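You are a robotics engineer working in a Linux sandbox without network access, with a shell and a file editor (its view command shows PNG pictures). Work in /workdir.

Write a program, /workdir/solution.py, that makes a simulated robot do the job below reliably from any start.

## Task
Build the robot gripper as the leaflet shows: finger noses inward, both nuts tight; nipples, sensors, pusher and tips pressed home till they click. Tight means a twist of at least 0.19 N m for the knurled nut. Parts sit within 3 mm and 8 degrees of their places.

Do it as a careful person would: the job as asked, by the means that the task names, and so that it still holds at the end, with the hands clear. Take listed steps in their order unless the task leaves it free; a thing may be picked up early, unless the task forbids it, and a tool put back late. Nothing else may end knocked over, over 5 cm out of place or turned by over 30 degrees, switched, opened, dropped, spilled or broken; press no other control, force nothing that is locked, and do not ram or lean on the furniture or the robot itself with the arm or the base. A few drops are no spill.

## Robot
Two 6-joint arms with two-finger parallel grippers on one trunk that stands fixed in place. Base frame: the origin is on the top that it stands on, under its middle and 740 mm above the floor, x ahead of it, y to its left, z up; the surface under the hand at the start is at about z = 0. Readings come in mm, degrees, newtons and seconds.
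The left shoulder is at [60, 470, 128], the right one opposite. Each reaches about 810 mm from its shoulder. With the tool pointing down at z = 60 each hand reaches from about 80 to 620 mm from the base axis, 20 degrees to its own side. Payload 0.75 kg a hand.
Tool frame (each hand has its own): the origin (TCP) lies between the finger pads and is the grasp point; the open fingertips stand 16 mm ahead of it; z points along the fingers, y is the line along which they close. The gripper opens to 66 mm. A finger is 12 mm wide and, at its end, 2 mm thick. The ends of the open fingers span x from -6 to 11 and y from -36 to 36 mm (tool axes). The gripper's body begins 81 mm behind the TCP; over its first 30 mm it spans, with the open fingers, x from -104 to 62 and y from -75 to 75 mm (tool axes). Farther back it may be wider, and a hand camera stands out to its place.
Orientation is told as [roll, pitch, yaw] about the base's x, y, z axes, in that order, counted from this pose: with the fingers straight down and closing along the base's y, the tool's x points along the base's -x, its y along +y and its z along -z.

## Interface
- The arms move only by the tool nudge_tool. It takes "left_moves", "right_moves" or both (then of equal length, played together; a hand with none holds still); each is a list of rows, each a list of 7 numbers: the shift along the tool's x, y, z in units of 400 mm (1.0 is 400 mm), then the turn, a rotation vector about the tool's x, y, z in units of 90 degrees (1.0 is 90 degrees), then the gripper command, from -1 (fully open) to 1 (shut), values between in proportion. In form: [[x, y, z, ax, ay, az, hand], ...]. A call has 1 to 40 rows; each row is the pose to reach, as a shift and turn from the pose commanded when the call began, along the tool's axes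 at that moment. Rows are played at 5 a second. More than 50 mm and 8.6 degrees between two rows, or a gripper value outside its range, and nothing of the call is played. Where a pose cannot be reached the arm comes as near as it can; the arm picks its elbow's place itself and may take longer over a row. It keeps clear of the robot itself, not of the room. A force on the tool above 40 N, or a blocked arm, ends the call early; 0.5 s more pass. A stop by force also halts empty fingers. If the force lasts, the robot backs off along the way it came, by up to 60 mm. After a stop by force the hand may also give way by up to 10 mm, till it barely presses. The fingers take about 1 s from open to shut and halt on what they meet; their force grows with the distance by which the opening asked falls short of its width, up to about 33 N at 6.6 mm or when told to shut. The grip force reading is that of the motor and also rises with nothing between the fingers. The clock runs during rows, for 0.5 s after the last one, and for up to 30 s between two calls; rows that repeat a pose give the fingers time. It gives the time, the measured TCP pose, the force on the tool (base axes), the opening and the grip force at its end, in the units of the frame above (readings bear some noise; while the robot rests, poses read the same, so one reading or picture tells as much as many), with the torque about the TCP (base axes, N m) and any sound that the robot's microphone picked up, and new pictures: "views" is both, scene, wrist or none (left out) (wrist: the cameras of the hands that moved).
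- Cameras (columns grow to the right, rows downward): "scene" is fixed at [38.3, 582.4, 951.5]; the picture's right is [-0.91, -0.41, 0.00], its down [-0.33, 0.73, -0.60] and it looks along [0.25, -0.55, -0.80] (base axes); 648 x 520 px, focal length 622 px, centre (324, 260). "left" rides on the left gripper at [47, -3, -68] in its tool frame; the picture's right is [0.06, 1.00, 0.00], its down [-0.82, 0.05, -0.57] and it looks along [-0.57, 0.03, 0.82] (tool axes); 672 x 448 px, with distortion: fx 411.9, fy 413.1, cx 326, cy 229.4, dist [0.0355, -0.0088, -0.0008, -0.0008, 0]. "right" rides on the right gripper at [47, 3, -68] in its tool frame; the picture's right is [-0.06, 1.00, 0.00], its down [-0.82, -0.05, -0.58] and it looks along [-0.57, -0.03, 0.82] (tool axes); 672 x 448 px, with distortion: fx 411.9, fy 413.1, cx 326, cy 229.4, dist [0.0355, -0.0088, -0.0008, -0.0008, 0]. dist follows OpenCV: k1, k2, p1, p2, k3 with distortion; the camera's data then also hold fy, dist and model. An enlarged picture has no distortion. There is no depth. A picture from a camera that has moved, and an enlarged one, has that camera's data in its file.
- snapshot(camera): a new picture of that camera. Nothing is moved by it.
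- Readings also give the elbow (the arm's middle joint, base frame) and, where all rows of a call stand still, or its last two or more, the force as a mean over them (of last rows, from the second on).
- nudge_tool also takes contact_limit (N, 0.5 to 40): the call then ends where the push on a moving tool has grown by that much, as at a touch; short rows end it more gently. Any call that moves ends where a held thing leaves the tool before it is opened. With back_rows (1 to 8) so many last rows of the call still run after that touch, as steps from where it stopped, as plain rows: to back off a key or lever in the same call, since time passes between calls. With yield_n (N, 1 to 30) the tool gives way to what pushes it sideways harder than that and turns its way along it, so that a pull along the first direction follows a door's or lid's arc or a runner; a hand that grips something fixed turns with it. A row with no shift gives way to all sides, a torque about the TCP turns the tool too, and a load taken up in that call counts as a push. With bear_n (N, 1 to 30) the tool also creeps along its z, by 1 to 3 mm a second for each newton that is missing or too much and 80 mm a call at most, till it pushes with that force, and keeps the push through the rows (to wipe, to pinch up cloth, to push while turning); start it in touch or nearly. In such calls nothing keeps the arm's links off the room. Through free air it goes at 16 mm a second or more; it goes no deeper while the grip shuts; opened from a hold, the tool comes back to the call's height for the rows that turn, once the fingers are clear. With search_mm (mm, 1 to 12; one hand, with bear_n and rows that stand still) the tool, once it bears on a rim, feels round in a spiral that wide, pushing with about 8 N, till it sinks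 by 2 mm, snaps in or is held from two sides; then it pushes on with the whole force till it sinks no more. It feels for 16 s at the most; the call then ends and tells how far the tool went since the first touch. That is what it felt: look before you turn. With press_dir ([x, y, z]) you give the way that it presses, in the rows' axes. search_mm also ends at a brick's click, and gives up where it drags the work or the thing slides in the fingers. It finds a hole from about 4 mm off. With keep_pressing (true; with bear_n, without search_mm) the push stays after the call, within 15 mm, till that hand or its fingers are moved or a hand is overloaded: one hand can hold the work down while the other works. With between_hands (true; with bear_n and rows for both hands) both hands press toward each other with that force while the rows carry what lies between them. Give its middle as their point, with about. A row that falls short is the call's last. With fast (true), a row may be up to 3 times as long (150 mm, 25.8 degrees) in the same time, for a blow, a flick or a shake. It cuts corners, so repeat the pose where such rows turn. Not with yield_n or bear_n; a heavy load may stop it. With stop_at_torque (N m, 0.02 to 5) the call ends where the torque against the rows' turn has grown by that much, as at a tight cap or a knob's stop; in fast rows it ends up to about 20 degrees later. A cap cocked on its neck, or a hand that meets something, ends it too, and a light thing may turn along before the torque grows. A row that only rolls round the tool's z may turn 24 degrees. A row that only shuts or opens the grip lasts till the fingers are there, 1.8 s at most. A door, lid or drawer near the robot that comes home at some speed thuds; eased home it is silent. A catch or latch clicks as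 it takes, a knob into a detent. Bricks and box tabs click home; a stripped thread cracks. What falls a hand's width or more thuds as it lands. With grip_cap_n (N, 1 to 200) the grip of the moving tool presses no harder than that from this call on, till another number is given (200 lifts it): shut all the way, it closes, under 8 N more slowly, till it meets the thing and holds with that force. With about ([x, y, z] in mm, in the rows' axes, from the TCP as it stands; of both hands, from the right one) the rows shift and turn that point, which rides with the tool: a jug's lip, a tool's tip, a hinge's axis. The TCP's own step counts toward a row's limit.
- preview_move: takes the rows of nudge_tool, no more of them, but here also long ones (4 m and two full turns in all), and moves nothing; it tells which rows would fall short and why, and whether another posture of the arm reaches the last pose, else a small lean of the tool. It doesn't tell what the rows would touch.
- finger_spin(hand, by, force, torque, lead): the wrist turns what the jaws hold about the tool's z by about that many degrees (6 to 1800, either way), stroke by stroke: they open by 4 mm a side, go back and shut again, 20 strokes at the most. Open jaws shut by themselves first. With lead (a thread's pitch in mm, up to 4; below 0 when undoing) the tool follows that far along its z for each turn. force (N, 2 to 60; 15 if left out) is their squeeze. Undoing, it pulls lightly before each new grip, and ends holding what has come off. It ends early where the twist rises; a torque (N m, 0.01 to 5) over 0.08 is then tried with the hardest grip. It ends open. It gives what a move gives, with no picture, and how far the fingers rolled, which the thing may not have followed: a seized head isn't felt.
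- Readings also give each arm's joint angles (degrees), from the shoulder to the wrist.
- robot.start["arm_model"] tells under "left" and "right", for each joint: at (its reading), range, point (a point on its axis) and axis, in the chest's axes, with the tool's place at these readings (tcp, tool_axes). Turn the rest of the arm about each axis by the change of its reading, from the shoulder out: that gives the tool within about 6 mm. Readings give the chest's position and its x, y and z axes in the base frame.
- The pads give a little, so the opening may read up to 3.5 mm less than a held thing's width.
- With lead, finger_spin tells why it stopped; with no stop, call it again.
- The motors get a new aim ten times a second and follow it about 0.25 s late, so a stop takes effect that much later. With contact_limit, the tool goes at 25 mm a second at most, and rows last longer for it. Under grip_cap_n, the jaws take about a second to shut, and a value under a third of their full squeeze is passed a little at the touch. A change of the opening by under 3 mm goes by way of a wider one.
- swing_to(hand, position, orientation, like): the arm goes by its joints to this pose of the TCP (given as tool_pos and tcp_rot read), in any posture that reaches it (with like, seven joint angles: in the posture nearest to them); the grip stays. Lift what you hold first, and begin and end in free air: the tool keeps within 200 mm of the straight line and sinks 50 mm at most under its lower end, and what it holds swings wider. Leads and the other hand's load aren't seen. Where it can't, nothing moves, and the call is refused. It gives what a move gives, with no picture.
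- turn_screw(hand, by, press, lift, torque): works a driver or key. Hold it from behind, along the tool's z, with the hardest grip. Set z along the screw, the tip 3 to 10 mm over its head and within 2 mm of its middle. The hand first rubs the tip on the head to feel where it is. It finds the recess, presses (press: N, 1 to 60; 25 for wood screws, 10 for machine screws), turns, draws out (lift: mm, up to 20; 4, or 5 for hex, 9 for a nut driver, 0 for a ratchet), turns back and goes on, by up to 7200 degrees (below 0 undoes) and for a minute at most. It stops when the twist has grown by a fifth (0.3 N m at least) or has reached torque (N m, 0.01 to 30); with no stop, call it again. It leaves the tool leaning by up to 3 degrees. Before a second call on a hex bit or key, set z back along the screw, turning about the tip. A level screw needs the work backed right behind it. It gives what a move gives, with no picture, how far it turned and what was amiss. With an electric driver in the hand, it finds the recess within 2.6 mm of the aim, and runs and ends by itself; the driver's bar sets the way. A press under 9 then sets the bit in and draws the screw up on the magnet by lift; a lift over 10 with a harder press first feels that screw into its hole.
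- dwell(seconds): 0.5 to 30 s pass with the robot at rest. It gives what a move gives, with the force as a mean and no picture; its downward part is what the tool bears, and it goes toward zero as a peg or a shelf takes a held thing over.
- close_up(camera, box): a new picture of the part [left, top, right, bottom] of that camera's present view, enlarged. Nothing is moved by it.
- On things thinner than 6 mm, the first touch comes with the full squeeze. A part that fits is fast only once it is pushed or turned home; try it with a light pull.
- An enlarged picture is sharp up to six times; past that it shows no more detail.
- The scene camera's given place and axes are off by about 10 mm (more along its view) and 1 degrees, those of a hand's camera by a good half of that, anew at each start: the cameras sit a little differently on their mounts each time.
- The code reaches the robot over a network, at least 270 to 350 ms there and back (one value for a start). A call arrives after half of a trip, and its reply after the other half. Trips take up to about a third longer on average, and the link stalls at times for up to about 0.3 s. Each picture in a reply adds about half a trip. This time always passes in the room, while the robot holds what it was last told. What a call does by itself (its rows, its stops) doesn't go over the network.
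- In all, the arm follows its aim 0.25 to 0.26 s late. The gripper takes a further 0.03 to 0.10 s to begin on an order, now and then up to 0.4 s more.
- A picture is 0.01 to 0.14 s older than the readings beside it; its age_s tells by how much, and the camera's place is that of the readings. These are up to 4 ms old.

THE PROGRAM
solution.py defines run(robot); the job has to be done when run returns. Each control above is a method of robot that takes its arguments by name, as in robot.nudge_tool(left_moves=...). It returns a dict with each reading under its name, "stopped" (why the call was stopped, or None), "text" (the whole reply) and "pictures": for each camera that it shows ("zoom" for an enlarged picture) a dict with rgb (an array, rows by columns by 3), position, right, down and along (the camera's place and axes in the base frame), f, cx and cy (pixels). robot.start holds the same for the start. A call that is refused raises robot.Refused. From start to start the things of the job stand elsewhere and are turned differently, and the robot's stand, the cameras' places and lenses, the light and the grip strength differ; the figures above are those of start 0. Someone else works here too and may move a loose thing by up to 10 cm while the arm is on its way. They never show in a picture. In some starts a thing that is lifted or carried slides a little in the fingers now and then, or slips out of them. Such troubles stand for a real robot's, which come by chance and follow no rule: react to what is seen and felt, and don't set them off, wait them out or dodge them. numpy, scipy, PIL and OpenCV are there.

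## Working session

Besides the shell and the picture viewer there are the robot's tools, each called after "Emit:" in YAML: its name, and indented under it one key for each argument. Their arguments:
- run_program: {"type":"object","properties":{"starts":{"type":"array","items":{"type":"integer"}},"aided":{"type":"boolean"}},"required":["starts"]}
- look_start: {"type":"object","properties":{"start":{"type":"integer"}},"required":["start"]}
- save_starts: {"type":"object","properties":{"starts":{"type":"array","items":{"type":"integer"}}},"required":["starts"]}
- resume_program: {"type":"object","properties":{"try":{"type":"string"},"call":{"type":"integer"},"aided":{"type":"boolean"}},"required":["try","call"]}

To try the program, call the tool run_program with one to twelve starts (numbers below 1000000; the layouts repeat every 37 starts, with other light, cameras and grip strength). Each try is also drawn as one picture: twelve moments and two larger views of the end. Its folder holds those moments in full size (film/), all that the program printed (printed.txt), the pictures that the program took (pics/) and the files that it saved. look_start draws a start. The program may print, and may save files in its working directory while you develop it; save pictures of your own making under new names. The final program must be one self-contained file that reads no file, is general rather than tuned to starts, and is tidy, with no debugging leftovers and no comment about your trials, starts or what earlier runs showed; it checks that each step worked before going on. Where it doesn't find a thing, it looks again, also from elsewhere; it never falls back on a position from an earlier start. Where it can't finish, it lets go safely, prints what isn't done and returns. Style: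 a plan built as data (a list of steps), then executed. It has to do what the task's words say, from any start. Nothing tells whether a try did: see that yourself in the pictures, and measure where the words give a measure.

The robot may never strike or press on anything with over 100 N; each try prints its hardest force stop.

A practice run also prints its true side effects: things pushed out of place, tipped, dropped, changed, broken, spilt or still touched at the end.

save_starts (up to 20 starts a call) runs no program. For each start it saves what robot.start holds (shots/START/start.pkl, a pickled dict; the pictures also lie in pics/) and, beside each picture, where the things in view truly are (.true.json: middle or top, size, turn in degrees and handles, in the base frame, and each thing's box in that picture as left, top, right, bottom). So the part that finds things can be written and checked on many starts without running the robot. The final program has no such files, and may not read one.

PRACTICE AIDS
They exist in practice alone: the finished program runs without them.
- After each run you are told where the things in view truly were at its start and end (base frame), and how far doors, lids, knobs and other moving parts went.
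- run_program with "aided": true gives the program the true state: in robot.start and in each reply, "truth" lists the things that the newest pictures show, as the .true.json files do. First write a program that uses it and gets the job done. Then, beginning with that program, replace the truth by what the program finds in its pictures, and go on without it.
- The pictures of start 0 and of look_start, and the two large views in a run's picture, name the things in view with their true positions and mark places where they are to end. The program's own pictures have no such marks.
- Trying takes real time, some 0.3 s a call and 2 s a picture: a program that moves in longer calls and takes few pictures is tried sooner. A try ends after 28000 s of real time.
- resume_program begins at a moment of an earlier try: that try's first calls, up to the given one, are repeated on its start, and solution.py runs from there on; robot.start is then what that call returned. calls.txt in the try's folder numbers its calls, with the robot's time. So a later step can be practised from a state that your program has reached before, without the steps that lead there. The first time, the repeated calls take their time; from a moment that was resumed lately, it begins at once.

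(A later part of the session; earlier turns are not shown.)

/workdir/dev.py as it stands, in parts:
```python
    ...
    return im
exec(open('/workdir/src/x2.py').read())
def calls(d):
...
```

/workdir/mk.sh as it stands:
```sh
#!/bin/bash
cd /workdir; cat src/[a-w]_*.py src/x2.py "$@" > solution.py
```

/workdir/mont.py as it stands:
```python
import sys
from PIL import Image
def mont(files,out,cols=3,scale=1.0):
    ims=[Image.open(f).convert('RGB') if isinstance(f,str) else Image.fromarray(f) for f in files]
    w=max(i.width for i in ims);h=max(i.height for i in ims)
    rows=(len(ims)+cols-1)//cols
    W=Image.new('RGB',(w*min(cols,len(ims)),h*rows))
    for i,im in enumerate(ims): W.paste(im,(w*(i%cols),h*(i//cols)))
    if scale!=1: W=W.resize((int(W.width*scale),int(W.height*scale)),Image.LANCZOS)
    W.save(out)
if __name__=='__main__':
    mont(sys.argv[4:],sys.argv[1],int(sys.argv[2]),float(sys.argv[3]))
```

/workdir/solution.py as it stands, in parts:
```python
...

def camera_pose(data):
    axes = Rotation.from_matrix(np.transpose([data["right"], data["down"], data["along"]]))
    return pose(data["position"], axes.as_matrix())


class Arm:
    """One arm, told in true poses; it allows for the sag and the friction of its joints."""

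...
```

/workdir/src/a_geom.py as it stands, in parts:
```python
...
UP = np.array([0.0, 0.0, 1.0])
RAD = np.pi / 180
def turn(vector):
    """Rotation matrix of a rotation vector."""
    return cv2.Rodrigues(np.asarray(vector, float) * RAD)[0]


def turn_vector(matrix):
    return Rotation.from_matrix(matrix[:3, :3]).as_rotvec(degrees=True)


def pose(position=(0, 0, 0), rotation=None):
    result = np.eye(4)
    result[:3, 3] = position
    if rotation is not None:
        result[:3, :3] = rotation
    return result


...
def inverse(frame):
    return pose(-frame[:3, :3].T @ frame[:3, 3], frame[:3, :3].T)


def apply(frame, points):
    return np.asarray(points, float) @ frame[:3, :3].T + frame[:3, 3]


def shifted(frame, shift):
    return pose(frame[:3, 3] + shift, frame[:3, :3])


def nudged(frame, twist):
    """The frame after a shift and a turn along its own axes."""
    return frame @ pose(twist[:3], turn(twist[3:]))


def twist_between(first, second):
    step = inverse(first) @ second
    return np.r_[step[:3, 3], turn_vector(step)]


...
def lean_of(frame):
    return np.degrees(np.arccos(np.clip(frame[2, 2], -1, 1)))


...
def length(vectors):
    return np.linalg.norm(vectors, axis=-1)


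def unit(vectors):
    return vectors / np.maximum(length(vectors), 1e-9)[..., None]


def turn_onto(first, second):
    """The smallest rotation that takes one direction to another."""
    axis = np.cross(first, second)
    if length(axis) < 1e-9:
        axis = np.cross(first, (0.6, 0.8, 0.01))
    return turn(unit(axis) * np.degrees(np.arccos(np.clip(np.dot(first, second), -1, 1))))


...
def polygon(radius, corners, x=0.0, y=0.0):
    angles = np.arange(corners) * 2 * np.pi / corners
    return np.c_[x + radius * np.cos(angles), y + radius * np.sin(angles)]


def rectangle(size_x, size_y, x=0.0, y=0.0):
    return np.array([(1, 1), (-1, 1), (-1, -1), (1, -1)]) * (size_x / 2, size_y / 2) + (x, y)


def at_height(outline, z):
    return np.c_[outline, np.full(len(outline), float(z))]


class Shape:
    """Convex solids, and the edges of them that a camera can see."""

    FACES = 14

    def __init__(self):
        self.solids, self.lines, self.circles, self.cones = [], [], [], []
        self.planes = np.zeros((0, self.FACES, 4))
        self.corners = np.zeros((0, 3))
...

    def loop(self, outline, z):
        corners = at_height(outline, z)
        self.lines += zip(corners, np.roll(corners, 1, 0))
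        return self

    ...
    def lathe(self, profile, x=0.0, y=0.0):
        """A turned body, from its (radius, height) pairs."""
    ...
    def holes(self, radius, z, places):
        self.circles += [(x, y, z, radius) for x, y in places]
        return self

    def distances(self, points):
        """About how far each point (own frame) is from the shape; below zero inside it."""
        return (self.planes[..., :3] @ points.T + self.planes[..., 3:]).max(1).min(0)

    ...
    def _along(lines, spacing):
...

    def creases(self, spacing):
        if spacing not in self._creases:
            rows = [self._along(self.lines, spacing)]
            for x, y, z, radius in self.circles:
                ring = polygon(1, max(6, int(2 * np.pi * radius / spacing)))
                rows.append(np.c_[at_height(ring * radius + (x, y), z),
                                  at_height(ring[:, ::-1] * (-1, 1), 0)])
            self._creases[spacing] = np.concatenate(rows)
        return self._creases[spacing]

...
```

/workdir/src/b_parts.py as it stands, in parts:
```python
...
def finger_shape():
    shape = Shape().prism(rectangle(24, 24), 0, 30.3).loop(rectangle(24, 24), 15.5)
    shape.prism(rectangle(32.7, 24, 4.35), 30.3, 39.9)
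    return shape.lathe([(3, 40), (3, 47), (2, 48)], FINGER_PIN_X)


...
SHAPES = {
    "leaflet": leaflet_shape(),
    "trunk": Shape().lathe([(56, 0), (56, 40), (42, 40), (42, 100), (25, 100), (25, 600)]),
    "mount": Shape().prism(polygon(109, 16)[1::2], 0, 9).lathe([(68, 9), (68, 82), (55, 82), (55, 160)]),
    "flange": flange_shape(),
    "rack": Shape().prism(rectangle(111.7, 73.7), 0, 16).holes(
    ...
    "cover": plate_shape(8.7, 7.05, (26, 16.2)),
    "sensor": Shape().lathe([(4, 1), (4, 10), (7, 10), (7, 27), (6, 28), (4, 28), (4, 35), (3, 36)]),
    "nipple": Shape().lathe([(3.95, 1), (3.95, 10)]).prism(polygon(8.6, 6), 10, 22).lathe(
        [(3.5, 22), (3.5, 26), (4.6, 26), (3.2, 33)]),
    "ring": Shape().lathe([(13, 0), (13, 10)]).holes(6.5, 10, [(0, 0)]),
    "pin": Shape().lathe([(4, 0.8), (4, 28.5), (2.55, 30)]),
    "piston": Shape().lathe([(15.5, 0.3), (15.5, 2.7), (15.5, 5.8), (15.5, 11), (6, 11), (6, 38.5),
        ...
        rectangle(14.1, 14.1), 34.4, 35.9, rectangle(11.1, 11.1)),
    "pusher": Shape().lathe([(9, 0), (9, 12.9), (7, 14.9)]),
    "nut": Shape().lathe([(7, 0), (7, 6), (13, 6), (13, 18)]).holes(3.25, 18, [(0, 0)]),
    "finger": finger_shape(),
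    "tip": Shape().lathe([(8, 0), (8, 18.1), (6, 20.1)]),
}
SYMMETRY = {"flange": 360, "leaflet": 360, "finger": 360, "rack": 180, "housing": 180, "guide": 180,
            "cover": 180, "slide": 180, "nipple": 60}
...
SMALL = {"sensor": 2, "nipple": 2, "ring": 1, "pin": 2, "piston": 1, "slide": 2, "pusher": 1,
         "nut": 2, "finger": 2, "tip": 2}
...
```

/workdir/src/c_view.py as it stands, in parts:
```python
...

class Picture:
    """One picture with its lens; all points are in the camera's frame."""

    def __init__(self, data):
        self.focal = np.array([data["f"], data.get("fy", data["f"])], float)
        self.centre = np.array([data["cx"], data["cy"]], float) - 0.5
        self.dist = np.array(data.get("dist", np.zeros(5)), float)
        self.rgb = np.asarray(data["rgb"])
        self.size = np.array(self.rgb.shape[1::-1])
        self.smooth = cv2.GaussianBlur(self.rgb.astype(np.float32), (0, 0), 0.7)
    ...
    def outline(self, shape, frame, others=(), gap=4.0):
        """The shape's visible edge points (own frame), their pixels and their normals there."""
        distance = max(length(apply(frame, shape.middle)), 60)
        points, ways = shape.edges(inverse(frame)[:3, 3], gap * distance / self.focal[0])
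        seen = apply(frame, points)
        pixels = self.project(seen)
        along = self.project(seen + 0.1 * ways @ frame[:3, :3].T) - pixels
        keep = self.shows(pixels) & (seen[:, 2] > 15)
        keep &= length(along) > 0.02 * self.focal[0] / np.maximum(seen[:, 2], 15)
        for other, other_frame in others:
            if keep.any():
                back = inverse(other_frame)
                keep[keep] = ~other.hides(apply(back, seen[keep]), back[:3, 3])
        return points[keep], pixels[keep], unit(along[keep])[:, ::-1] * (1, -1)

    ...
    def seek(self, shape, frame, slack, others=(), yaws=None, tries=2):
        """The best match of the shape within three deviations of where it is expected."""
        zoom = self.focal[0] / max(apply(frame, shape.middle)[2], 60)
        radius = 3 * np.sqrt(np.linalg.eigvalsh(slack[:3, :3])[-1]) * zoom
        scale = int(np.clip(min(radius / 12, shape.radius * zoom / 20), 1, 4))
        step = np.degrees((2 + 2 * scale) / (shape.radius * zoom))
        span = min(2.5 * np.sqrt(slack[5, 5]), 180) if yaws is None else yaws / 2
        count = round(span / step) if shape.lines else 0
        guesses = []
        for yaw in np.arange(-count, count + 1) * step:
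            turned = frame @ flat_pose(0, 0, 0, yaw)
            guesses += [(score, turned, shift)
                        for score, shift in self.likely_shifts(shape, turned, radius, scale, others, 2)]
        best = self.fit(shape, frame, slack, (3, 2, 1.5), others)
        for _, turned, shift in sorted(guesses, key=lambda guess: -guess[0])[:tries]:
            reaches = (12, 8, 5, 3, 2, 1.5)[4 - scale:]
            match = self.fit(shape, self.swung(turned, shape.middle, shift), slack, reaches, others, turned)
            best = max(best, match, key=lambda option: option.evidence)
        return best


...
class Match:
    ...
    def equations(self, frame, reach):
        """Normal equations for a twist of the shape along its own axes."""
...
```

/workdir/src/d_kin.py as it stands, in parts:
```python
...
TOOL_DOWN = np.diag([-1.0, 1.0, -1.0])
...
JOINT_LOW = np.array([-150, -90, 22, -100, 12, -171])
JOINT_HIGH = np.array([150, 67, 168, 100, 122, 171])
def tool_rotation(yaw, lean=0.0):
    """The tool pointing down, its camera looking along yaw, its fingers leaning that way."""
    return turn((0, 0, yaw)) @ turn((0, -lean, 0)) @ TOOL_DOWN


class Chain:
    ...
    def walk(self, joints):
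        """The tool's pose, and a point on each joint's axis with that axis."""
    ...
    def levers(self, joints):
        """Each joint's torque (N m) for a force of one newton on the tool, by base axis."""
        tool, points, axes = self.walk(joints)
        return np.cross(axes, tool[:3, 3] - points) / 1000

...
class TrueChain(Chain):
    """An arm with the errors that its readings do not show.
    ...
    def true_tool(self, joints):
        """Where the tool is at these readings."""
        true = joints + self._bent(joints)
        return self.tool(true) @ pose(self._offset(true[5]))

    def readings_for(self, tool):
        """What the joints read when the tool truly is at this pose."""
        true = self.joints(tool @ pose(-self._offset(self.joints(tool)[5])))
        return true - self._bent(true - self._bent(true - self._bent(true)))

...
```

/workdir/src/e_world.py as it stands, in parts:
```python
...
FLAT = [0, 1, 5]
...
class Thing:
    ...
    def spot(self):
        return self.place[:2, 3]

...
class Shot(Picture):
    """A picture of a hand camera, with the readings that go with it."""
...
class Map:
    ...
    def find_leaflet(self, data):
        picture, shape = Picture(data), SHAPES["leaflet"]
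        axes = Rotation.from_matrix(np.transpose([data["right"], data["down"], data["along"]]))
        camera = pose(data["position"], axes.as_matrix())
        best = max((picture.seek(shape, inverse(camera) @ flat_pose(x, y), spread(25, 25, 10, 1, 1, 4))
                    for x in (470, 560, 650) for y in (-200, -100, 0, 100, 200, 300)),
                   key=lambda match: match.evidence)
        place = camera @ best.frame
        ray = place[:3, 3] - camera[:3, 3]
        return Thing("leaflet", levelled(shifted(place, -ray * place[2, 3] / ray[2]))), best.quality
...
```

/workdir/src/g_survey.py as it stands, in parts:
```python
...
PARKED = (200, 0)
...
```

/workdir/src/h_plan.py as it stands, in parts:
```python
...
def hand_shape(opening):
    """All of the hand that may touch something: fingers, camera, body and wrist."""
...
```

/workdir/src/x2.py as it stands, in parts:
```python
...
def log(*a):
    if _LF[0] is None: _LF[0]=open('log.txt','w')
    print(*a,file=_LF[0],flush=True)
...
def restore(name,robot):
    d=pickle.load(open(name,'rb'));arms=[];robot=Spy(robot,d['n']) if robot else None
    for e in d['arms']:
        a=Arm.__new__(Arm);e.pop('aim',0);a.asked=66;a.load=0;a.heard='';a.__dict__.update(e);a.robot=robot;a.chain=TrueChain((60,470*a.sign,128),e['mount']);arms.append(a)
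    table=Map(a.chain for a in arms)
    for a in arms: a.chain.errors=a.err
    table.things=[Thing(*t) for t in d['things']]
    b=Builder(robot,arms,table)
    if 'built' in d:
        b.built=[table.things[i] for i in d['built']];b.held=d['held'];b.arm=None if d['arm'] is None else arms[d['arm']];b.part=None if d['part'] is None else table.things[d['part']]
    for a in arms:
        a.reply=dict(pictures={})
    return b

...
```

```bash
cd /workdir && cp -r src src_old1 && sed -i 's/\bcarry(/retell(/g; s/best_retell/best_carry/g' src/a_geom.py src/d_kin.py src/e_world.py src/i_job.py && grep -n "retell" src/*.py | cut -c1-120 && cat > src/f_arm.py <<'EOF'

# ---------------------------------------------------------------- moving an arm

TRAVEL_HEIGHT = 200.0
SAG = np.array([0.0, 0.15, 0.145, 1.0, 1.0, 1.0])  # degrees for one N m of the arm's own weight
GIVE = np.array([0.47, 0.47, 0.47, 2.0, 2.0, 2.0])  # degrees that a joint yields to one N m more
ROW_UNITS = np.array([400, 400, 400, 90, 90, 90])
WIDEST = 66.0


class Mishap(Exception):
    """Something did not go as planned; the step has to be taken up again."""


class Arm:
    """One arm, told in true poses; it allows for the sag, the give and the friction of its joints."""

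    def __init__(self, robot, side):
        self.robot, self.side = robot, side
        self.sign = 1 if side == "left" else -1
        mount = inverse(self._read_tool(robot.start)) @ camera_pose(robot.start["pictures"][side])
        self.chain = TrueChain((60, 470 * self.sign, 128), mount)
        self.asked, self.gripped, self.load = WIDEST, 0.0, 0.0
        self.ways = np.zeros(6)
        self.heard = ""
        self._note(robot.start)
        self.aim = self.joints

    def _read_tool(self, reply):
        rotation = Rotation.from_euler("xyz", reply[self.side + "_tcp_rot"], degrees=True)
        return pose(reply[self.side + "_tool_pos"], rotation.as_matrix() @ TOOL_DOWN)

    def _note(self, reply):
        read = self._read_tool(reply)
        self.reply = reply
        self.joints = self.chain.joints(read)
        self.opening = reply[self.side + "_opening"]
        self.twist = -read[:3, 2] @ reply[self.side + "_ft_torque"]
        self.heard += reply.get("heard") or ""

    def _call(self, control, **arguments):
        try:
            self._note(getattr(self.robot, control)(**arguments))
        except self.robot.Refused as refusal:
            raise Mishap(f"a move was refused ({refusal})") from None
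        if self.reply["stopped"]:
            self.aim = self.joints
        if self.opening < self.gripped - 3.5:
            raise Mishap("the part slipped out of the fingers")
        if self.reply["stopped"]:
            raise Mishap(self.reply["stopped"])

    def _send(self, twists, **options):
        grip = float(np.clip(1 - 2 * self.asked / WIDEST, -1, 1))
        rows = [(twist / ROW_UNITS).tolist() + [grip] for twist in twists]
        self._call("nudge_tool", **{self.side + "_moves": rows}, **options)

    @property
    def tool(self):
        return self.chain.true_tool(self.joints)

    def polar(self, radius, bearing, yaw=0.0, lean=0.0, height=235.0):
        """A pose told from the shoulder, with angles counted toward the other arm."""
        place = self.chain.shoulder + turn((0, 0, -self.sign * bearing)) @ (radius, 0, 0)
        return pose((*place[:2], height), tool_rotation(-self.sign * (bearing + yaw), lean))

    def margin(self, tool):
        """How many degrees the tightest joint has to spare at this pose."""
        joints = self.chain.readings_for(tool)
        return min((joints - JOINT_LOW).min(), (JOINT_HIGH - joints).min())

    def raised(self, tool, height):
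        """The pose so much higher, and drawn in as far as the arm's reach asks."""
        tool = shifted(tool, UP * max(height, 0))
        inward = unit((self.chain.shoulder - tool[:3, 3]) * (1, 1, 0))
        while self.chain.readings_for(tool)[2] < JOINT_LOW[2] + 2:
            tool = shifted(tool, 2 * inward)
        return tool

    def lead(self, joints, push=0.0):
        """How far the aim has to be ahead of joints that go on their ways and push down so hard."""
        weight = self.chain.weight(joints)
        friction = np.array([0.3, 0.17 + 0.083 * abs(weight[1]), 0.45, 0.1, 0.06, 0.25])
        borne = (push - self.load) * self.chain.levers(joints)[:, 2]
        return friction * self.ways - SAG * weight - GIVE * borne

    def swing(self, tool):
        joints = self.chain.readings_for(tool)
        self.ways = np.sign(joints - self.joints)
        aim = joints + self.lead(joints)
        goal = self.chain.tool(aim)
        angles = Rotation.from_matrix(goal[:3, :3] @ TOOL_DOWN).as_euler("xyz", degrees=True)
        like = np.insert(aim * (-self.sign, 1, 1, -self.sign, 1, -self.sign), 2, 0)
        self._call("swing_to", hand=self.side, position=goal[:3, 3].tolist(),
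                   orientation=angles.tolist(), like=like.tolist())
        self.aim = aim + self.joints - joints

    def play(self, path, push=0.0, free=1.0, **options):
        """Plays a row for each set of joint readings.

        Of what the joints miss in the end, the share `free` is laid to the arm and the rest to a touch.
        """
        start, last, twists = self.chain.tool(self.aim), self.joints, [np.zeros(6)]
        for index, joints in enumerate(path):
            moving = abs(joints - last) > 0.03
            self.ways = np.where(moving, np.sign(joints - last), self.ways)
            last = np.where(moving, joints, last)
            aim = joints + self.lead(joints, push * min((index + 1) / min(len(path), 4), 1))
            twist = twist_between(start, self.chain.tool(aim))
            step = twist - twists[-1]
            count = int(max(length(step[:3]) / 48, length(step[3:]) / 8)) + 1
            twists += list(np.linspace(twists[-1], twist, count + 1)[1:])
        self._send(twists[1:], **options)
        self.aim = aim + free * (self.joints - path[-1])

    def glide(self, tool, step=25.0, **options):
        """A straight move through free air."""
        start = self.tool
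        twist = twist_between(start, tool)
        count = min(int(max(length(twist[:3]) / step, length(twist[3:]) / 6)) + 1, 30)
        path = [self.chain.readings_for(nudged(start, twist * (index + 1) / count))
                for index in range(count)]
        self.play(path + path[-1:], **options)

    def miss(self, tool, point):
        return apply(tool, point) - apply(self.tool, point)

    def steer(self, tool, point, rub=0.0, **options):
        """A short move of the tool's point, then a spiral of radius `rub` made by the wrist.

        The wrist also does the work of heavy joints that would have to turn back.
        """
        wanted = np.r_[self.miss(tool, point), turn_vector(tool @ inverse(self.tool))]
        if length(wanted[:3]) > 30 or length(wanted[3:]) > 12:
            raise Mishap("the hand does not get there")
        true = self.chain.joints(self.tool)
        _, points, axes = self.chain.walk(true)
        slopes = np.c_[np.cross(axes, apply(self.tool, point) - points) * RAD, axes].T
        care = np.array([1, 1, 0.4, 1, 1, 1])
        onward = np.r_[self.ways[:3], 0, 0, 0]
        for bounds in (np.where(onward > 0, 0, -20), np.where(onward < 0, 0, 20)), (-20, 20):
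            best = lsq_linear(slopes * care[:, None], wanted * care, bounds, method="bvls")
            if best.cost < 0.6:
                break
        goal = self.joints + best.x
        path = list(np.linspace(self.joints, goal, int(length(wanted[:3]) / 4) + 3)[1:])
        for row in np.arange(1, 6.5 * rub):
            circling = np.array([np.cos(0.9 * row), np.sin(0.9 * row), 0.35 * np.sin(0.55 * row)])
            wrist = np.linalg.solve(slopes[FLAT, 3:], circling * (1 + row / 6.5 * (1 - 1 / rub)))
            path.append(goal + np.r_[0, 0, 0, wrist])
        self.play(path + [goal] * bool(rub), **options)

    def relax(self):
        """Takes all push off the hand, so that it stays where it is when the fingers open."""
        self.ways, self.load = np.zeros(6), 0.0
        self.play([self.joints] * 2, free=0)

    def roll(self, by, rests=0, **options):
        """Turns the last joint alone."""
        count = int(abs(by) / 20) + 1
        angles = np.r_[np.arange(1, count + 1) * by / count, [by] * rests]
        self._send(np.outer(angles, (0, 0, 0, 0, 0, 1)), **options)
        self.ways[5] = np.sign(by)
        self.aim = self.aim + (0, 0, 0, 0, 0, by)

    def set_jaws(self, opening, **options):
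        self.asked, self.gripped = opening, 0.0
        self._send([np.zeros(6)], **options)

    def look(self):
        if self.side not in self.reply["pictures"]:
            self._send([np.zeros(6)], views="wrist")
        return Shot(self.reply["pictures"][self.side], self.chain, self.joints, self.opening)
EOF
python3 - <<'EOF'
import re
p='/workdir/src/c_view.py';s=open(p).read()
s=s.replace('''class Picture:
''','''def camera_pose(data):
    axes = Rotation.from_matrix(np.transpose([data["right"], data["down"], data["along"]]))
    return pose(data["position"], axes.as_matrix())


class Picture:
''',1);open(p,'w').write(s)
p='/workdir/src/e_world.py';s=open(p).read()
s=s.replace('''        picture, shape = Picture(data), SHAPES["leaflet"]
        axes = Rotation.from_matrix(np.transpose([data["right"], data["down"], data["along"]]))
        camera = pose(data["position"], axes.as_matrix())
''','''        picture, shape, camera = Picture(data), SHAPES["leaflet"], camera_pose(data)
''');open(p,'w').write(s)
p='/workdir/src/x2.py';s=open(p).read()
s=s.replace("a.asked=66;a.load=0;","a.asked=66;a.load=0;a.gripped=0;").replace("        a.reply=dict(pictures={})\n","        a.reply=dict(pictures={});a.aim=a.joints\n")
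open(p,'w').write(s)
EOF
cat > /tmp/x.py <<'EOF'
def run(robot):
    b=restore('/workdir/runs/026_start10/s18.pkl',robot)
    r=b.arms[1];r._note(robot.start);r.aim=r.joints
    r.glide(r.raised(r.tool,90));r.swing(r.polar(*PARKED))
    a=b.arms[0];a._note(robot.start)
    def rep(tag):
        F=np.array(a.reply['left_wrist_force']);T=np.array(a.reply['left_ft_torque'])
        tool,pts,axes=a.chain.walk(a.joints)
        log(tag,'pos',a.tool[:3,3],'aim-q',a.aim-a.joints,'F',F,'T',T,'tau',a.chain.levers(a.joints)@F+axes@T)
    a.set_jaws(10)
    for lean in (0,30):
        T=a.polar(400,0,0,lean,17)
        a.swing(a.raised(T,100));a.glide(a.raised(T,12));rep('hover')
        a.steer(a.raised(T,4),(0,0,0));rep('near')
        a.steer(shifted(T,-3*UP),(0,0,0),free=0);rep('touch')
        T0=a.tool
        for p in (3,6,12,18,6):
            a.steer(T0,(0,0,0),free=0,push=p);a._send([np.zeros(6)]*4);rep('push %d'%p)
        a.relax();rep('relax')
        for _ in range(2):
            a.steer(T0,(0,0,0),free=0,push=3,rub=5);rep('rub')
        a.steer(T0,(0,0,0),free=0,push=12,rub=2);rep('rub12')
        a.relax();rep('relax')
        a.glide(a.raised(a.tool,100));rep('up')
    for rad,yaw,lean in ((480,0,62),(480,165,-58)):
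        T=a.polar(rad,0,yaw,lean,100)
        a.swing(a.raised(T,60));a.glide(T)
        for z in range(75,10,-5):
            try: a.steer(pose((*T[:2,3],z),T[:3,:3]),(0,0,0),free=0)
            except Mishap as m: log(m);break
            log(lean,z,a.tool[2,3].round(1),round(180-lean_of(a.tool),1),'low',[round(apply(a.tool,s)[:,2].min()) for s in hand_shape(10).solids],a.reply['left_wrist_force'])
            if a.tool[2,3]-z>9: break
        a.glide(a.raised(a.tool,120))
EOF
./mk.sh /tmp/x.py; python3 -c "
from dev import *
b=restore('runs/026_start10/s18.pkl',None)
print([(t.kind,t.spot.round()) for t in b.table.things if t.spot[1]>150])"
```

```text
src/a_geom.py:65:def retell(frame):
src/d_kin.py:124:        turns = retell(self.camera(joints)) @ np.c_[np.cross(points, axes) * RAD, axes].T
src/d_kin.py:125:        aside = retell(flat_pose(0, 0, 0, true[5]) @ self.mount)[:, :2]
src/e_world.py:139:            yield (self.index[chain][12:], -retell(inverse(chain.mount)), weights,
src/e_world.py:147:        by_camera = np.vstack([-retell(shot.frame(thing)) for thing in things])
src/e_world.py:162:        by_camera = -retell(shot.frame(thing))
src/e_world.py:173:        slack = retell(anchor) @ spread(*chain.DOUBTS[12:]) @ retell(anchor).T
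src/i_job.py:102:        lever = retell(pose(-PINCH) @ self.held)
[]
```

Emit:
resume_program:
  try: "026_start10"
  call: 633

```text
start 10: the program crashed; ended at 1245 s after 15 calls; force stops 1, the hardest at 40 N; side effects: none; picture: runs/031_start10/film.png
truly, at the start (base frame, mm): gripper flange middle [197.0, 44.0, 37.0], turned -12.0 degrees; dowel pin middle [343.0, -1.0, 15.0], turned -135.0 degrees; dowel pin middle [171.0, -109.0, 15.0], turned 28.0 degrees; orange cushion ring middle [425.0, -469.0, 5.0], turned -104.0 degrees; yellow housing middle [428.0, -71.0, 12.0], turned 87.0 degrees; piston middle [422.0, -341.0, 24.0], turned 30.0 degrees; blue guide plate middle [55.0, 291.0, 7.0], turned -159.0 degrees; jaw slide middle [376.0, -208.0, 18.0], turned 82.0 degrees; jaw slide middle [248.0, -355.0, 18.0], turned -116.0 degrees; black cover plate middle [277.0, 299.0, 5.0], turned -60.0 degrees; gripper finger middle [184.0, -313.0, 24.0], turned 93.0 degrees; gripper finger middle [165.0, -248.0, 24.0], turned 120.0 degrees; brass hose nipple middle [120.0, -57.0, 17.0], turned -111.0 degrees; brass hose nipple middle [364.0, -413.0, 17.0], turned 5.0 degrees; green sensor middle [76.0, -349.0, 18.0], turned -53.0 degrees; green sensor middle [526.0, -293.0, 18.0], turned 173.0 degrees
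truly, at the end (base frame, mm): gripper flange middle [196.0, 42.0, 37.0], turned -13.0 degrees; yellow housing middle [202.0, 63.0, 26.0], turned -13.0 degrees; blue guide plate middle [200.0, 64.0, 45.0], turned -13.0 degrees; black cover plate middle [201.0, 63.0, 56.0], turned -13.0 degrees; gripper finger middle [227.0, 58.0, 86.0], turned 167.0 degrees; gripper finger middle [173.0, 71.0, 86.0], turned -13.0 degrees; brass hose nipple middle [209.0, 6.0, 21.0], turned -13.0 degrees; brass hose nipple middle [168.0, 16.0, 21.0], turned -14.0 degrees; green sensor middle [250.0, -4.0, 22.0], turned -81.0 degrees; green sensor middle [127.0, 25.0, 22.0], turned -110.0 degrees; knurled nut middle [129.0, 81.0, 70.0], turned 16.0 degrees; knurled nut middle [273.0, 47.0, 70.0], turned 145.0 degrees; white pusher middle [201.0, 64.0, 72.0], turned 20.0 degrees; red finger tip middle [380.0, -463.0, 10.0], turned 125.0 degrees; pin holder middle [240.0, -195.0, 8.0], turned -90.0 degrees
Traceback (most recent call last):
  File "solution.py", line 1586, in run
    a.steer(T0,(0,0,0),free=0,push=p);a._send([np.zeros(6)]*4);rep('push %d'%p)
                                      ~~~~~~~^^^^^^^^^^^^^^^^^
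  File "solution.py", line 1004, in _send
    self._call("nudge_tool", **{self.side + "_moves": rows}, **options)
    ~~~~~~~~~~^^^^^^^^^^^^^^^^^^^^^^^^^^^^^^^^^^^^^^^^^^^^^^^^^^^^^^^^^
  File "solution.py", line 999, in _call
    raise Mishap(self.reply["stopped"])
<run_path>.Mishap: stopped in row 1 (left hand): the force on the tool passed its limit at 40 N (the readings are from after the stop); the commanded pose is now the measured one
```

```bash
cd /workdir && cat runs/031*/log.txt | tr -s ' ' | cut -c1-230
```

```text
hover pos [461.98 467.31 28.31] aim-q [-0.3 -0.23 0.01 -0.08 -0.04 -0.25] F [2.1 0.3 3.1] T [-0.04 0.08 -0.09] tau [ 0.03 -1.37 -1.45 0.09 -0.33 0.09]
near pos [458.64 469.48 21.47] aim-q [-0.3 -0.24 0.01 0.13 -0.04 -0.25] F [1.8 0.8 2.2] T [-0.05 0.05 -0.1 ] tau [ 0.21 -1.01 -1.15 0.17 -0.3 0.1 ]
touch pos [458.82 469.61 16.46] aim-q [-0.22 0.14 -0.02 0.02 -0.51 -0.37] F [-2.4 1.2 8.8] T [-0.12 0.16 -0.07] tau [ 0.42 -3.06 -1.05 0.18 0.69 0.08]
push 3 pos [458.78 469.49 16.43] aim-q [-0.09 0.3 0.39 -0.38 -0.13 0.32] F [0.5 1.3 9.9] T [-0.12 0.04 -0.03] tau [ 0.48 -3.94 -2.51 0.22 -0. 0.03]
push 6 pos [458.78 469.49 16.43] aim-q [-0.3 0.89 0.69 0.04 -0.12 0.24] F [ 0.4 0.9 16.2] T [-0.16 -0.04 0.09] tau [ 0.45 -6.51 -4.06 0.1 -0.03 -0.09]
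push 12 pos [458.78 469.39 16.33] aim-q [-0.29 1.99 1.37 -0.05 -0.17 0.25] F [-2.7 0.7 27. ] T [-0.23 -0.19 0.12] tau [ 0.41 -10.6 -5.64 0.05 0.49 -0.12]
```

```bash
cd /workdir && sed -i 's/^GIVE = .*/GIVE = np.array([0.27, 0.25, 0.3, 0.55, 0.55, 0.55])  # degrees that a joint yields to one N m more/' src/f_arm.py && ./mk.sh /tmp/x.py
```

```text
(no output)
```

Emit:
resume_program:
  try: "026_start10"
  call: 633

```text
start 10: the program ran to its end; ended at 1353 s after 60 calls; force stops 1, the hardest at 41 N; side effects: none; picture: runs/032_start10/film.png
truly, at the start (base frame, mm): gripper flange middle [197.0, 44.0, 37.0], turned -12.0 degrees; dowel pin middle [343.0, -1.0, 15.0], turned -135.0 degrees; dowel pin middle [171.0, -109.0, 15.0], turned 28.0 degrees; orange cushion ring middle [425.0, -469.0, 5.0], turned -104.0 degrees; yellow housing middle [428.0, -71.0, 12.0], turned 87.0 degrees; piston middle [422.0, -341.0, 24.0], turned 30.0 degrees; blue guide plate middle [55.0, 291.0, 7.0], turned -159.0 degrees; jaw slide middle [376.0, -208.0, 18.0], turned 82.0 degrees; jaw slide middle [248.0, -355.0, 18.0], turned -116.0 degrees; black cover plate middle [277.0, 299.0, 5.0], turned -60.0 degrees; gripper finger middle [184.0, -313.0, 24.0], turned 93.0 degrees; gripper finger middle [165.0, -248.0, 24.0], turned 120.0 degrees; brass hose nipple middle [120.0, -57.0, 17.0], turned -111.0 degrees; brass hose nipple middle [364.0, -413.0, 17.0], turned 5.0 degrees; green sensor middle [76.0, -349.0, 18.0], turned -53.0 degrees; green sensor middle [526.0, -293.0, 18.0], turned 173.0 degrees
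truly, at the end (base frame, mm): gripper flange middle [196.0, 42.0, 37.0], turned -13.0 degrees; yellow housing middle [202.0, 63.0, 26.0], turned -13.0 degrees; blue guide plate middle [200.0, 64.0, 45.0], turned -13.0 degrees; black cover plate middle [201.0, 63.0, 56.0], turned -13.0 degrees; gripper finger middle [227.0, 58.0, 86.0], turned 167.0 degrees; gripper finger middle [173.0, 71.0, 86.0], turned -13.0 degrees; brass hose nipple middle [209.0, 6.0, 21.0], turned -13.0 degrees; brass hose nipple middle [168.0, 16.0, 21.0], turned -14.0 degrees; green sensor middle [250.0, -4.0, 22.0], turned -81.0 degrees; green sensor middle [127.0, 25.0, 22.0], turned -110.0 degrees; knurled nut middle [129.0, 81.0, 70.0], turned 16.0 degrees; knurled nut middle [273.0, 47.0, 70.0], turned 145.0 degrees; white pusher middle [201.0, 64.0, 72.0], turned 20.0 degrees; red finger tip middle [380.0, -463.0, 10.0], turned 125.0 degrees; pin holder middle [240.0, -195.0, 8.0], turned -90.0 degrees
```

```bash
cd /workdir && cat runs/032*/log.txt | tr -s ' ' | sed 's/T \[[^]]*\]//' | cut -c1-230
```

```text
hover pos [461.9 467.7 28.71] aim-q [-0.3 -0.23 0.01 -0.08 -0.04 -0.25] F [2.2 0.1 3.1]  tau [ 0.05 -1.38 -1.49 0.03 -0.34 -0.01]
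near pos [458.33 469.89 20.16] aim-q [-0.3 -0.24 0.01 0.13 -0.04 -0.25] F [3. 0.9 1.4]  tau [ 0.27 -0.8 -1.37 0.18 -0.51 0.07]
touch pos [459.32 469.43 16.38] aim-q [-0.23 0.14 -0.02 0.1 -0.35 -0.41] F [0. 1.2 8.5]  tau [ 0.34 -3.15 -1.81 0.28 0.27 0.15]
push 3 pos [459.4 469.32 16.47] aim-q [-0.18 0.1 0.19 -0.13 0.02 0.11] F [0.1 0.7 6.4]  tau [ 0.24 -2.57 -1.59 0.19 -0.01 0.04]
push 6 pos [459.41 469.42 16.47] aim-q [-0.31 0.38 0.45 0.12 -0.04 0.33] F [-0.5 1.6 8. ]  tau [ 0.67 -3.23 -1.84 0.22 0.03 -0.03]
push 12 pos [459.3 469.33 16.37] aim-q [-0.28 0.98 0.85 0.06 -0.02 0.28] F [ 2.3 1.2 18.2]  tau [ 0.53 -7.33 -5.07 0.15 -0.22 -0.05]
push 18 pos [459.3 469.34 16.28] aim-q [-0.3 1.6 1.22 0.06 0.06 0.26] F [ 3.5 0.8 23.3]  tau [ 0.45 -9.54 -6.8 0.08 -0.5 -0.13]
push 6 pos [459.3 469.34 16.38] aim-q [-0.3 0.37 0.46 0.12 -0.07 0.25] F [ 3.9 1.3 12.2]  tau [ 0.64 -5.04 -4.15 0.17 -0.48 -0.13]
relax pos [458.8 469.03 16.57] aim-q [ 0.04 -0.87 -0.45 0.05 -0.11 0.12] F [-3.8 -0.3 -1.1]  tau [-0.08 0.75 1.57 -0.08 0.64 -0.04]
rub pos [460.95 468.82 16.4 ] aim-q [ 0.23 -0.22 -0.19 0.49 -0.31 -0.45] F [-3.5 -0.7 2.9]  tau [-0.35 -0.71 0.67 -0.11 0.76 0.08]
rub pos [459.56 469.46 16.45] aim-q [ 0.17 -0.2 -0.24 0.44 -0.67 -0.7 ] F [-5.3 -0.3 7.1]  tau [-0.21 -2. 0.51 -0.06 1.33 0.12]
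rub12 pos [459.67 469.53 16.34] aim-q [ 0.22 0.71 0.35 0.29 -0.61 -0.3 ] F [-7.3 -1.5 16.1]  tau [-0.67 -5.58 -1.09 -0.19 1.6 0.1 ]
relax pos [459.07 469.42 16.53] aim-q [ 0.01 -0.92 -0.4 0.04 -0.2 -0.01] F [-4.4 0.1 -1.4]  tau [ 0.11 1.03 1.95 -0.05 0.85 -0.05]
up pos [458.67 469.44 118.12] aim-q [ 0. -1.53 -0.95 0.03 0.1 0. ] F [-0.9 0.7 -4.4]  tau [0.24 1.68 1.41 0.18 0.07 0.03]
hover pos [460.53 472.51 27.97] aim-q [ 0.3 -0.15 0.03 0.11 -0.44 -0.25] F [1.5 0.4 2.8]  tau [ 0.07 -1.13 -1.3 0.11 -0.39 0.09]
near pos [458.89 470.45 20.69] aim-q [ 0.3 -0.15 0.04 -0.1 -0.44 0.25] F [ 1.3 -1.3 3.6]  tau [-0.47 -1.41 -1.43 -0.09 -0.42 -0.04]
touch pos [458.24 470.25 17.97] aim-q [ 0.03 0.74 -0.19 2.2 -1.02 -2.23] F [-11.2 -1.1 19.7]  tau [-0.3 -6.14 -0.89 -0.06 0.5 -0.06]
push 3 pos [458.2 470.24 18.06] aim-q [ 0.11 0.19 0.15 1.95 0.03 -1.84] F [-2.9 -0.5 10.4]  tau [-0.17 -3.8 -1.9 -0.02 -0.5 -0. ]
push 6 pos [458.07 470.35 18.14] aim-q [ 0.13 0.5 0.54 1.78 -0.15 -1.86] F [ 1. -1.5 10.2]  tau [-0.58 -4.15 -3.39 -0.07 -1.12 0.01]
push 12 pos [457.92 470.23 18. ] aim-q [ 0.1 1.1 1.02 2.43 0.24 -2.72] F [ 0.6 -1.2 18.8]  tau [-0.43 -7.42 -5.68 -0.13 -1.78 -0.03]
push 18 pos [457.76 470.43 17.9 ] aim-q [ 0.25 1.77 1.16 1.53 1.37 -2.05] F [ 2. 0.6 26.8]  tau [ 0.1 -10.66 -8.52 0.12 -2.78 0.19]
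push 6 pos [458.43 470.31 18.17] aim-q [-0.35 0.44 -0.39 2.07 0.01 -2.43] F [-11.2 2.5 13.3]  tau [ 1. -4.06 0.53 0.19 0.63 0.05]
relax pos [458.21 470. 18.35] aim-q [-0.09 -0.66 -0.45 1.33 -0.41 -1.47] F [-3.9 -0.6 4.1]  tau [-0.17 -1.02 0.52 -0.06 0.46 -0.05]
rub pos [460.85 470.37 17.96] aim-q [-0.45 -0.26 0.1 1.3 -0.8 -1.89] F [-0.9 2.6 8.3]  tau [ 1.03 -2.98 -1.85 0.21 -0.42 0.07]
rub pos [455.13 468.2 18.83] aim-q [-0.16 -0.46 -0.11 1.47 -0.71 -1.8 ] F [1.5 0.6 1.5]  tau [ 0.18 -0.62 -0.9 0.08 -0.27 0.06]
rub12 pos [455.43 467.94 18.2 ] aim-q [ 0.34 1.39 0.02 2.6 -0.58 -2.62] F [-14.4 -0.2 21.5]  tau [ 0.03 -6.84 -0.51 -0.12 0.53 -0.12]
relax pos [455.52 467.71 18.39] aim-q [-0.08 -0.7 -0.39 0.99 -0.42 -1.04] F [ 2.3 -0.5 1.5]  tau [-0.14 -0.72 -1.23 -0.05 -0.41 -0.03]
up pos [457.34 466.08 120.97] aim-q [ 0. -1.17 -0.98 0.1 -0.32 -0.25] F [ 1.5 0.4 -3. ]  tau [0.07 1.3 0.75 0.11 0.15 0.09]
62 75 85.4 61.7 low [71, 71, 76, 76, 47, 85, 155, 108] [1.5, 0.7, 4.6]
-58 75 74.0 57.9 low [64, 64, 67, 67, 122, 80, 25, 107] [1.6, 0.3, 4.3]
-58 70 67.9 57.6 low [58, 58, 61, 61, 117, 74, 19, 102] [-0.2, 0.2, 2.9]
-58 65 63.7 57.9 low [54, 54, 57, 57, 112, 69, 14, 97] [0.6, 0.2, 3.9]
-58 60 58.6 58.0 low [49, 49, 52, 52, 107, 64, 9, 91] [1.1, -0.6, 4.1]
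-58 55 53.5 58.0 low [44, 44, 47, 47, 102, 59, 4, 86] [0.9, -0.6, 3.9]
-58 50 48.2 58.0 low [38, 38, 41, 41, 97, 54, -1, 81] [0.9, -2.0, 3.2]
-58 45 43.1 58.0 low [33, 33, 36, 36, 92, 49, -6, 76] [1.0, -1.1, 3.2]
-58 40 39.2 58.0 low [29, 29, 32, 32, 88, 45, -10, 72] [0.0, -0.6, 6.0]
-58 35 39.5 58.3 low [30, 30, 32, 32, 88, 45, -11, 71] [-6.3, -0.1, 19.6]
stopped in row 4 (left hand): the force on the tool passed its limit at 41 N (the readings are from after the stop); the commanded pose is now the measured one
```

```bash
cd /workdir && cat > /tmp/x.py <<'EOF'
def run(robot):
    b=restore('/workdir/runs/026_start10/s18.pkl',robot)
    r=b.arms[1];r._note(robot.start);r.aim=r.joints
    r.glide(r.raised(r.tool,90));r.swing(r.polar(*PARKED))
    a=b.arms[0];a._note(robot.start)
    a.set_jaws(10)
    for rad,yaw,lean in ((620,0,62),(640,0,50),(480,165,-46)):
        T=a.polar(rad,0,yaw,lean,65)
        a.swing(a.raised(T,100));a.glide(T)
        for z in range(50,-5,-4):
            try: a.steer(pose((*T[:2,3],z),T[:3,:3]),(0,0,0),free=0)
            except Mishap as m: log(m);break
            log(lean,z,a.tool[2,3].round(1),round(180-lean_of(a.tool),1),'low',[round(apply(a.tool,s)[:,2].min()) for s in hand_shape(10).solids],a.reply['left_wrist_force'])
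            if a.tool[2,3]-z>5: break
        a.glide(a.raised(a.tool,120))
EOF
./mk.sh /tmp/x.py
```

```text
(no output)
```

Emit:
resume_program:
  try: "026_start10"
  call: 633

```text
start 10: the program ran to its end; ended at 1281 s after 35 calls; force stops 0; side effects: none; picture: runs/033_start10/film.png
truly, at the start (base frame, mm): gripper flange middle [197.0, 44.0, 37.0], turned -12.0 degrees; dowel pin middle [343.0, -1.0, 15.0], turned -135.0 degrees; dowel pin middle [171.0, -109.0, 15.0], turned 28.0 degrees; orange cushion ring middle [425.0, -469.0, 5.0], turned -104.0 degrees; yellow housing middle [428.0, -71.0, 12.0], turned 87.0 degrees; piston middle [422.0, -341.0, 24.0], turned 30.0 degrees; blue guide plate middle [55.0, 291.0, 7.0], turned -159.0 degrees; jaw slide middle [376.0, -208.0, 18.0], turned 82.0 degrees; jaw slide middle [248.0, -355.0, 18.0], turned -116.0 degrees; black cover plate middle [277.0, 299.0, 5.0], turned -60.0 degrees; gripper finger middle [184.0, -313.0, 24.0], turned 93.0 degrees; gripper finger middle [165.0, -248.0, 24.0], turned 120.0 degrees; brass hose nipple middle [120.0, -57.0, 17.0], turned -111.0 degrees; brass hose nipple middle [364.0, -413.0, 17.0], turned 5.0 degrees; green sensor middle [76.0, -349.0, 18.0], turned -53.0 degrees; green sensor middle [526.0, -293.0, 18.0], turned 173.0 degrees
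truly, at the end (base frame, mm): gripper flange middle [196.0, 42.0, 37.0], turned -13.0 degrees; yellow housing middle [202.0, 63.0, 26.0], turned -13.0 degrees; blue guide plate middle [200.0, 64.0, 45.0], turned -13.0 degrees; black cover plate middle [201.0, 63.0, 56.0], turned -13.0 degrees; gripper finger middle [227.0, 58.0, 86.0], turned 167.0 degrees; gripper finger middle [173.0, 71.0, 86.0], turned -13.0 degrees; brass hose nipple middle [209.0, 6.0, 21.0], turned -13.0 degrees; brass hose nipple middle [168.0, 16.0, 21.0], turned -14.0 degrees; green sensor middle [250.0, -4.0, 22.0], turned -81.0 degrees; green sensor middle [127.0, 25.0, 22.0], turned -110.0 degrees; knurled nut middle [129.0, 81.0, 70.0], turned 16.0 degrees; knurled nut middle [273.0, 47.0, 70.0], turned 145.0 degrees; white pusher middle [201.0, 64.0, 72.0], turned 20.0 degrees; red finger tip middle [380.0, -463.0, 10.0], turned 125.0 degrees; pin holder middle [240.0, -195.0, 8.0], turned -90.0 degrees; leaflet middle [580.0, 30.0, 133.0], turned -90.0 degrees
```

```bash
cd /workdir && cat runs/033*/log.txt | tr -s ' ' | awk '$2<32' | cut -c1-230
```

```text
50 30 30.2 49.8 low [14, 14, 29, 29, 9, 48, 109, 85] [0.9, 1.3, 3.2]
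50 26 25.5 49.7 low [9, 9, 24, 24, 4, 44, 104, 80] [-0.3, 0.9, 3.8]
50 22 22.3 49.9 low [6, 6, 20, 21, 1, 40, 101, 77] [1.8, -0.6, 2.7]
50 18 18.0 49.8 low [2, 2, 16, 16, -3, 36, 97, 73] [-1.5, 0.6, 4.0]
50 14 18.1 50.1 low [2, 2, 16, 16, -4, 36, 96, 72] [-4.3, 1.5, 5.6]
50 10 17.9 50.6 low [2, 2, 16, 16, -5, 35, 96, 70] [-3.9, 0.1, 6.8]
-46 30 29.8 46.1 low [18, 18, 31, 30, 83, 53, 7, 94] [-0.9, -0.8, 1.8]
-46 26 25.7 45.9 low [14, 13, 27, 26, 79, 49, 3, 90] [0.7, -1.5, 2.6]
-46 22 22.3 46.1 low [10, 10, 23, 23, 76, 46, -1, 87] [-4.3, 1.0, 4.0]
-46 18 18.4 46.0 low [6, 6, 19, 19, 72, 42, -5, 83] [-5.6, 0.8, 3.9]
-46 14 14.5 46.0 low [2, 2, 15, 15, 68, 38, -8, 79] [-6.1, 0.0, 3.5]
-46 10 14.6 46.4 low [3, 3, 15, 15, 68, 38, -9, 78] [-6.7, -0.6, 7.7]
-46 6 14.5 46.6 low [2, 3, 15, 15, 68, 37, -10, 77] [-12.8, 2.0, 10.4]
```

```bash
cd /workdir && head -7 runs/033*/log.txt | tr -s ' '
```

```text
the hand does not get there
50 50 50.2 49.8 low [34, 34, 49, 48, 29, 68, 129, 105] [0.2, 1.2, 2.9]
50 46 46.3 49.9 low [30, 30, 45, 44, 25, 64, 125, 100] [1.2, 2.1, 3.4]
50 42 42.9 49.9 low [27, 27, 41, 41, 21, 61, 121, 97] [1.6, 0.2, 4.0]
50 38 38.5 49.9 low [22, 22, 37, 37, 17, 56, 117, 93] [1.3, 0.7, 3.8]
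50 34 33.2 49.8 low [17, 17, 31, 31, 12, 51, 112, 88] [2.8, 1.2, 1.7]
50 30 30.2 49.8 low [14, 14, 29, 29, 9, 48, 109, 85] [0.9, 1.3, 3.2]
```

```bash
cd /workdir && python3 - <<'EOF'
p='/workdir/src/a_geom.py';s=open(p).read()
a=s.index('class Shape:');b=s.index('    def loop(self')
s=s[:a]+'''def moved_edges(frame, rows):
    """Rows of a point and a direction each, told in the outer axes."""
    return np.c_[apply(frame, rows[:, :3]), rows[:, 3:] @ frame[:3, :3].T]


class Shape:
    """Convex solids, and the edges of them that a camera can see."""

    FACES = 14

    def __init__(self):
        self.members = [(self, pose())]
        self.solids, self.lines, self.circles, self.cones = [], [], [], []
        self.planes = np.zeros((0, self.FACES, 4))
        self.corners = np.zeros((0, 3))
        self._creases = {}

    @property
    def is_round(self):
        return all(not shape.lines and abs(frame[2, 2]) > 0.99 for shape, frame in self.members)

    def solid(self, corners, planes=None):
        if planes is None:
            planes = np.unique(ConvexHull(corners).equations.round(4), axis=0)
        self.planes = np.r_[self.planes, np.resize(planes, (1, self.FACES, 4))]
        self.solids.append(corners)
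        self.corners = np.r_[self.corners, corners]
        self.middle = (self.corners.min(0) + self.corners.max(0)) / 2
        self.radius = length(self.corners - self.middle).max()
        return self

'''+s[b:]
a=s.index('    def creases(self')
s=s[:a]+'''    def _own_creases(self, spacing):
        rows = [self._along(self.lines, spacing)]
        for x, y, z, radius in self.circles:
            ring = polygon(1, max(6, int(2 * np.pi * radius / spacing)))
            rows.append(np.c_[at_height(ring * radius + (x, y), z),
                              at_height(ring[:, ::-1] * (-1, 1), 0)])
        return np.concatenate(rows)

    def _own_outlines(self, eye, spacing):
        outlines = []
        for x, y, r0, z0, r1, z1 in self.cones:
            reach = np.hypot(eye[0] - x, eye[1] - y)
            radius = r0 + (r1 - r0) * (eye[2] - z0) / (z1 - z0)
            if abs(radius) < reach:
                for side in (-1, 1):
                    angle = np.arctan2(eye[1] - y, eye[0] - x) + side * np.arccos(radius / reach)
                    c, s = np.cos(angle), np.sin(angle)
                    outlines.append((np.array([x + r0 * c, y + r0 * s, z0]),
                                     np.array([x + r1 * c, y + r1 * s, z1])))
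        return self._along(outlines, spacing)

    def creases(self, spacing):
        if spacing not in self._creases:
            self._creases[spacing] = np.concatenate(
                [moved_edges(frame, shape._own_creases(spacing)) for shape, frame in self.members])
        return self._creases[spacing]

    def edges(self, eye, spacing):
        """Points on the edges and on the outlines for this eye, and their directions."""
        spacing = 2 ** (round(2 * np.log2(spacing)) / 2)
        rows = np.concatenate([self.creases(spacing)] + [
            moved_edges(frame, shape._own_outlines(apply(inverse(frame), eye), spacing))
            for shape, frame in self.members])
        return rows[:, :3], rows[:, 3:]

    @cached_property
    def centre_of_mass(self):
        axes = np.linspace(self.corners.min(0), self.corners.max(0), 41)[1::2]
        grid = np.array(list(itertools.product(*axes.T)))
        return grid[self.distances(grid) < 0].mean(0)


def group(members):
    """Several shapes, each at its frame, taken as one."""
    whole = Shape()
    whole.members = members
    for shape, frame in members:
        for corners, planes in zip(shape.solids, shape.planes):
            whole.solid(apply(frame, corners), planes @ inverse(frame))
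    return whole


def tipped(shape, down):
    """The shape on the table, with this direction of its own pointing down."""
    rotation = turn_onto(down, -UP)
    centre = rotation @ shape.centre_of_mass
    return group([(shape, pose((-centre[0], -centre[1], (shape.corners @ down).max()), rotation))])
'''
s=s.replace("axis = np.cross(first, (0.6, 0.8, 0.01))","axis = np.cross(first, (1.0, 0.0, 0.01))")
open(p,'w').write(s)

p='/workdir/src/c_view.py';s=open(p).read()
s=s.replace("        for other, other_frame in others:\n","        for other, other_frame in [(shape, frame), *others]:\n")
s=s.replace("count = round(span / step) if shape.lines else 0","count = 0 if shape.is_round else round(span / step)")
open(p,'w').write(s)

p='/workdir/src/b_parts.py';s=open(p).read()
s=s.replace('''    "pusher": Shape().lathe([(9, 0), (9, 12.9), (7, 14.9)]),''','''    "pusher": Shape().lathe([(3.2, 0), (9, 0), (9, 12.9), (7, 14.9)]),''')
s=s.replace('''Shape().lathe([(7, 0), (7, 6), (13, 6), (13, 18)]).holes(3.25, 18, [(0, 0)])''','''Shape().lathe([(3.25, 0), (7, 0), (7, 6), (13, 6), (13, 18), (3.25, 18)])''')
s=s.replace('''Shape().lathe([(8, 0), (8, 18.1)''','''Shape().lathe([(3.2, 0), (8, 0), (8, 18.1)''')
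s=s.replace('''Shape().lathe([(13, 0), (13, 10)]).holes(6.5, 10, [(0, 0)])''','''Shape().lathe([(13, 0), (13, 10), (6.5, 10)])''')
s=s.replace('''lathe([(4, 1), (4, 10), (7, 10), (7, 27), (6, 28), (4, 28), (4, 35), (3, 36)])''','''lathe([(3, 0), (4, 1), (4, 10), (7, 10), (7, 27), (6, 28), (4, 28), (4, 35),
                             (3, 36)])''')
s=s.replace("lathe([(3.95, 1), (3.95, 10)])","lathe([(3, 0), (3.95, 1), (3.95, 10)])").replace("lathe([(4, 0.8), (4, 28.5), (2.55, 30)])","lathe([(3, 0), (4, 1), (4, 28.5), (2.55, 30)])")
s=s.replace(".loop(rectangle(24, 24), 15.5)\n",".loop(rectangle(24, 24), 15.5)\n    shape.loop(rectangle(15, 15), 0)\n")
s+='''WEIGHTS = {"housing": 4.5, "guide": 2.5, "cover": 1.7, "slide": 0.8, "finger": 0.7}  # newtons


@cache
def rests(kind):
    """The part's shapes as it may come to rest on the table, the upright one first."""
    shape, found = SHAPES[kind], {}
    planes = ConvexHull(shape.corners).equations
    for plane in planes:
        down = plane[:3]
        foot = shape.centre_of_mass - down * (down @ shape.centre_of_mass + plane[3])
        if (planes @ np.r_[foot, 1]).max() < 0.3 and down[2] > -0.99:
            if shape.is_round:
                down = np.array([length(down[:2]), 0, down[2]])
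            side = round(np.degrees(np.arctan2(down[1], down[0] + 1e-6))) % SYMMETRY.get(kind, 360)
            found.setdefault((round(down[2], 2), side), down)
    if kind == "ring":
        del found[1.0, 0]
    return [shape] + [tipped(shape, down) for down in found.values()]
'''
open(p,'w').write(s)
EOF
python3 -c "
from dev import *
for k in list(SMALL)+['housing','cover']:
    print(k,SHAPES[k].centre_of_mass,[(round(lean_of(s.members[0][1])),round(np.degrees(np.arctan2(*-s.members[0][1][2,1::-1]))),round(apply(s.members[0][1],SHAPES[k].centre_of_mass)[2],1).item()) for s in rests(k)])
"
```

```text
sensor [-0.   -0.   18.75] [(0, -180, 18.8), (90, 0, 7.0), (180, 0, 17.2)]
nipple [ 0.    0.   15.97] [(0, -180, 16.0), (90, -30, 7.4), (180, 0, 17.0)]
ring [-0.  0.  5.] [(0, -180, 5.0), (90, 0, 13.0)]
pin [-0.    0.   14.88] [(0, -180, 14.9), (90, 0, 4.0), (180, 0, 15.1)]
piston [-0.    0.   12.08] [(0, -180, 12.1), (108, 0, 14.4), (180, 0, 35.9)]
slide [ 0.    0.   11.76] [(0, -180, 11.8), (115, 0, 15.9), (101, -90, 11.2), (180, 0, 24.1)]
pusher [0.   0.   7.27] [(0, -180, 7.3), (90, 0, 9.0), (134, 0, 10.4), (180, 0, 7.6)]
nut [-0.    0.   10.92] [(0, -180, 10.9), (90, 0, 13.0), (180, 0, 7.1), (46, 0, 12.8)]
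finger [ 1.53  0.   21.71] [(0, -180, 21.7), (160, -180, 21.7), (90, 90, 12.0), (90, -180, 13.5), (90, -90, 12.0), (74, 0, 16.1)]
tip [0.   0.   9.82] [(0, -180, 9.8), (90, 0, 8.0), (180, 0, 10.3)]
housing [ 0. -0. 12.] [(0, -180, 12.0), (90, 90, 23.0), (90, 0, 86.0), (180, 0, 12.0)]
cover [ 0.   -0.    4.35] [(0, -180, 4.3), (90, 90, 23.0), (90, 0, 86.0), (180, 0, 4.4)]
```

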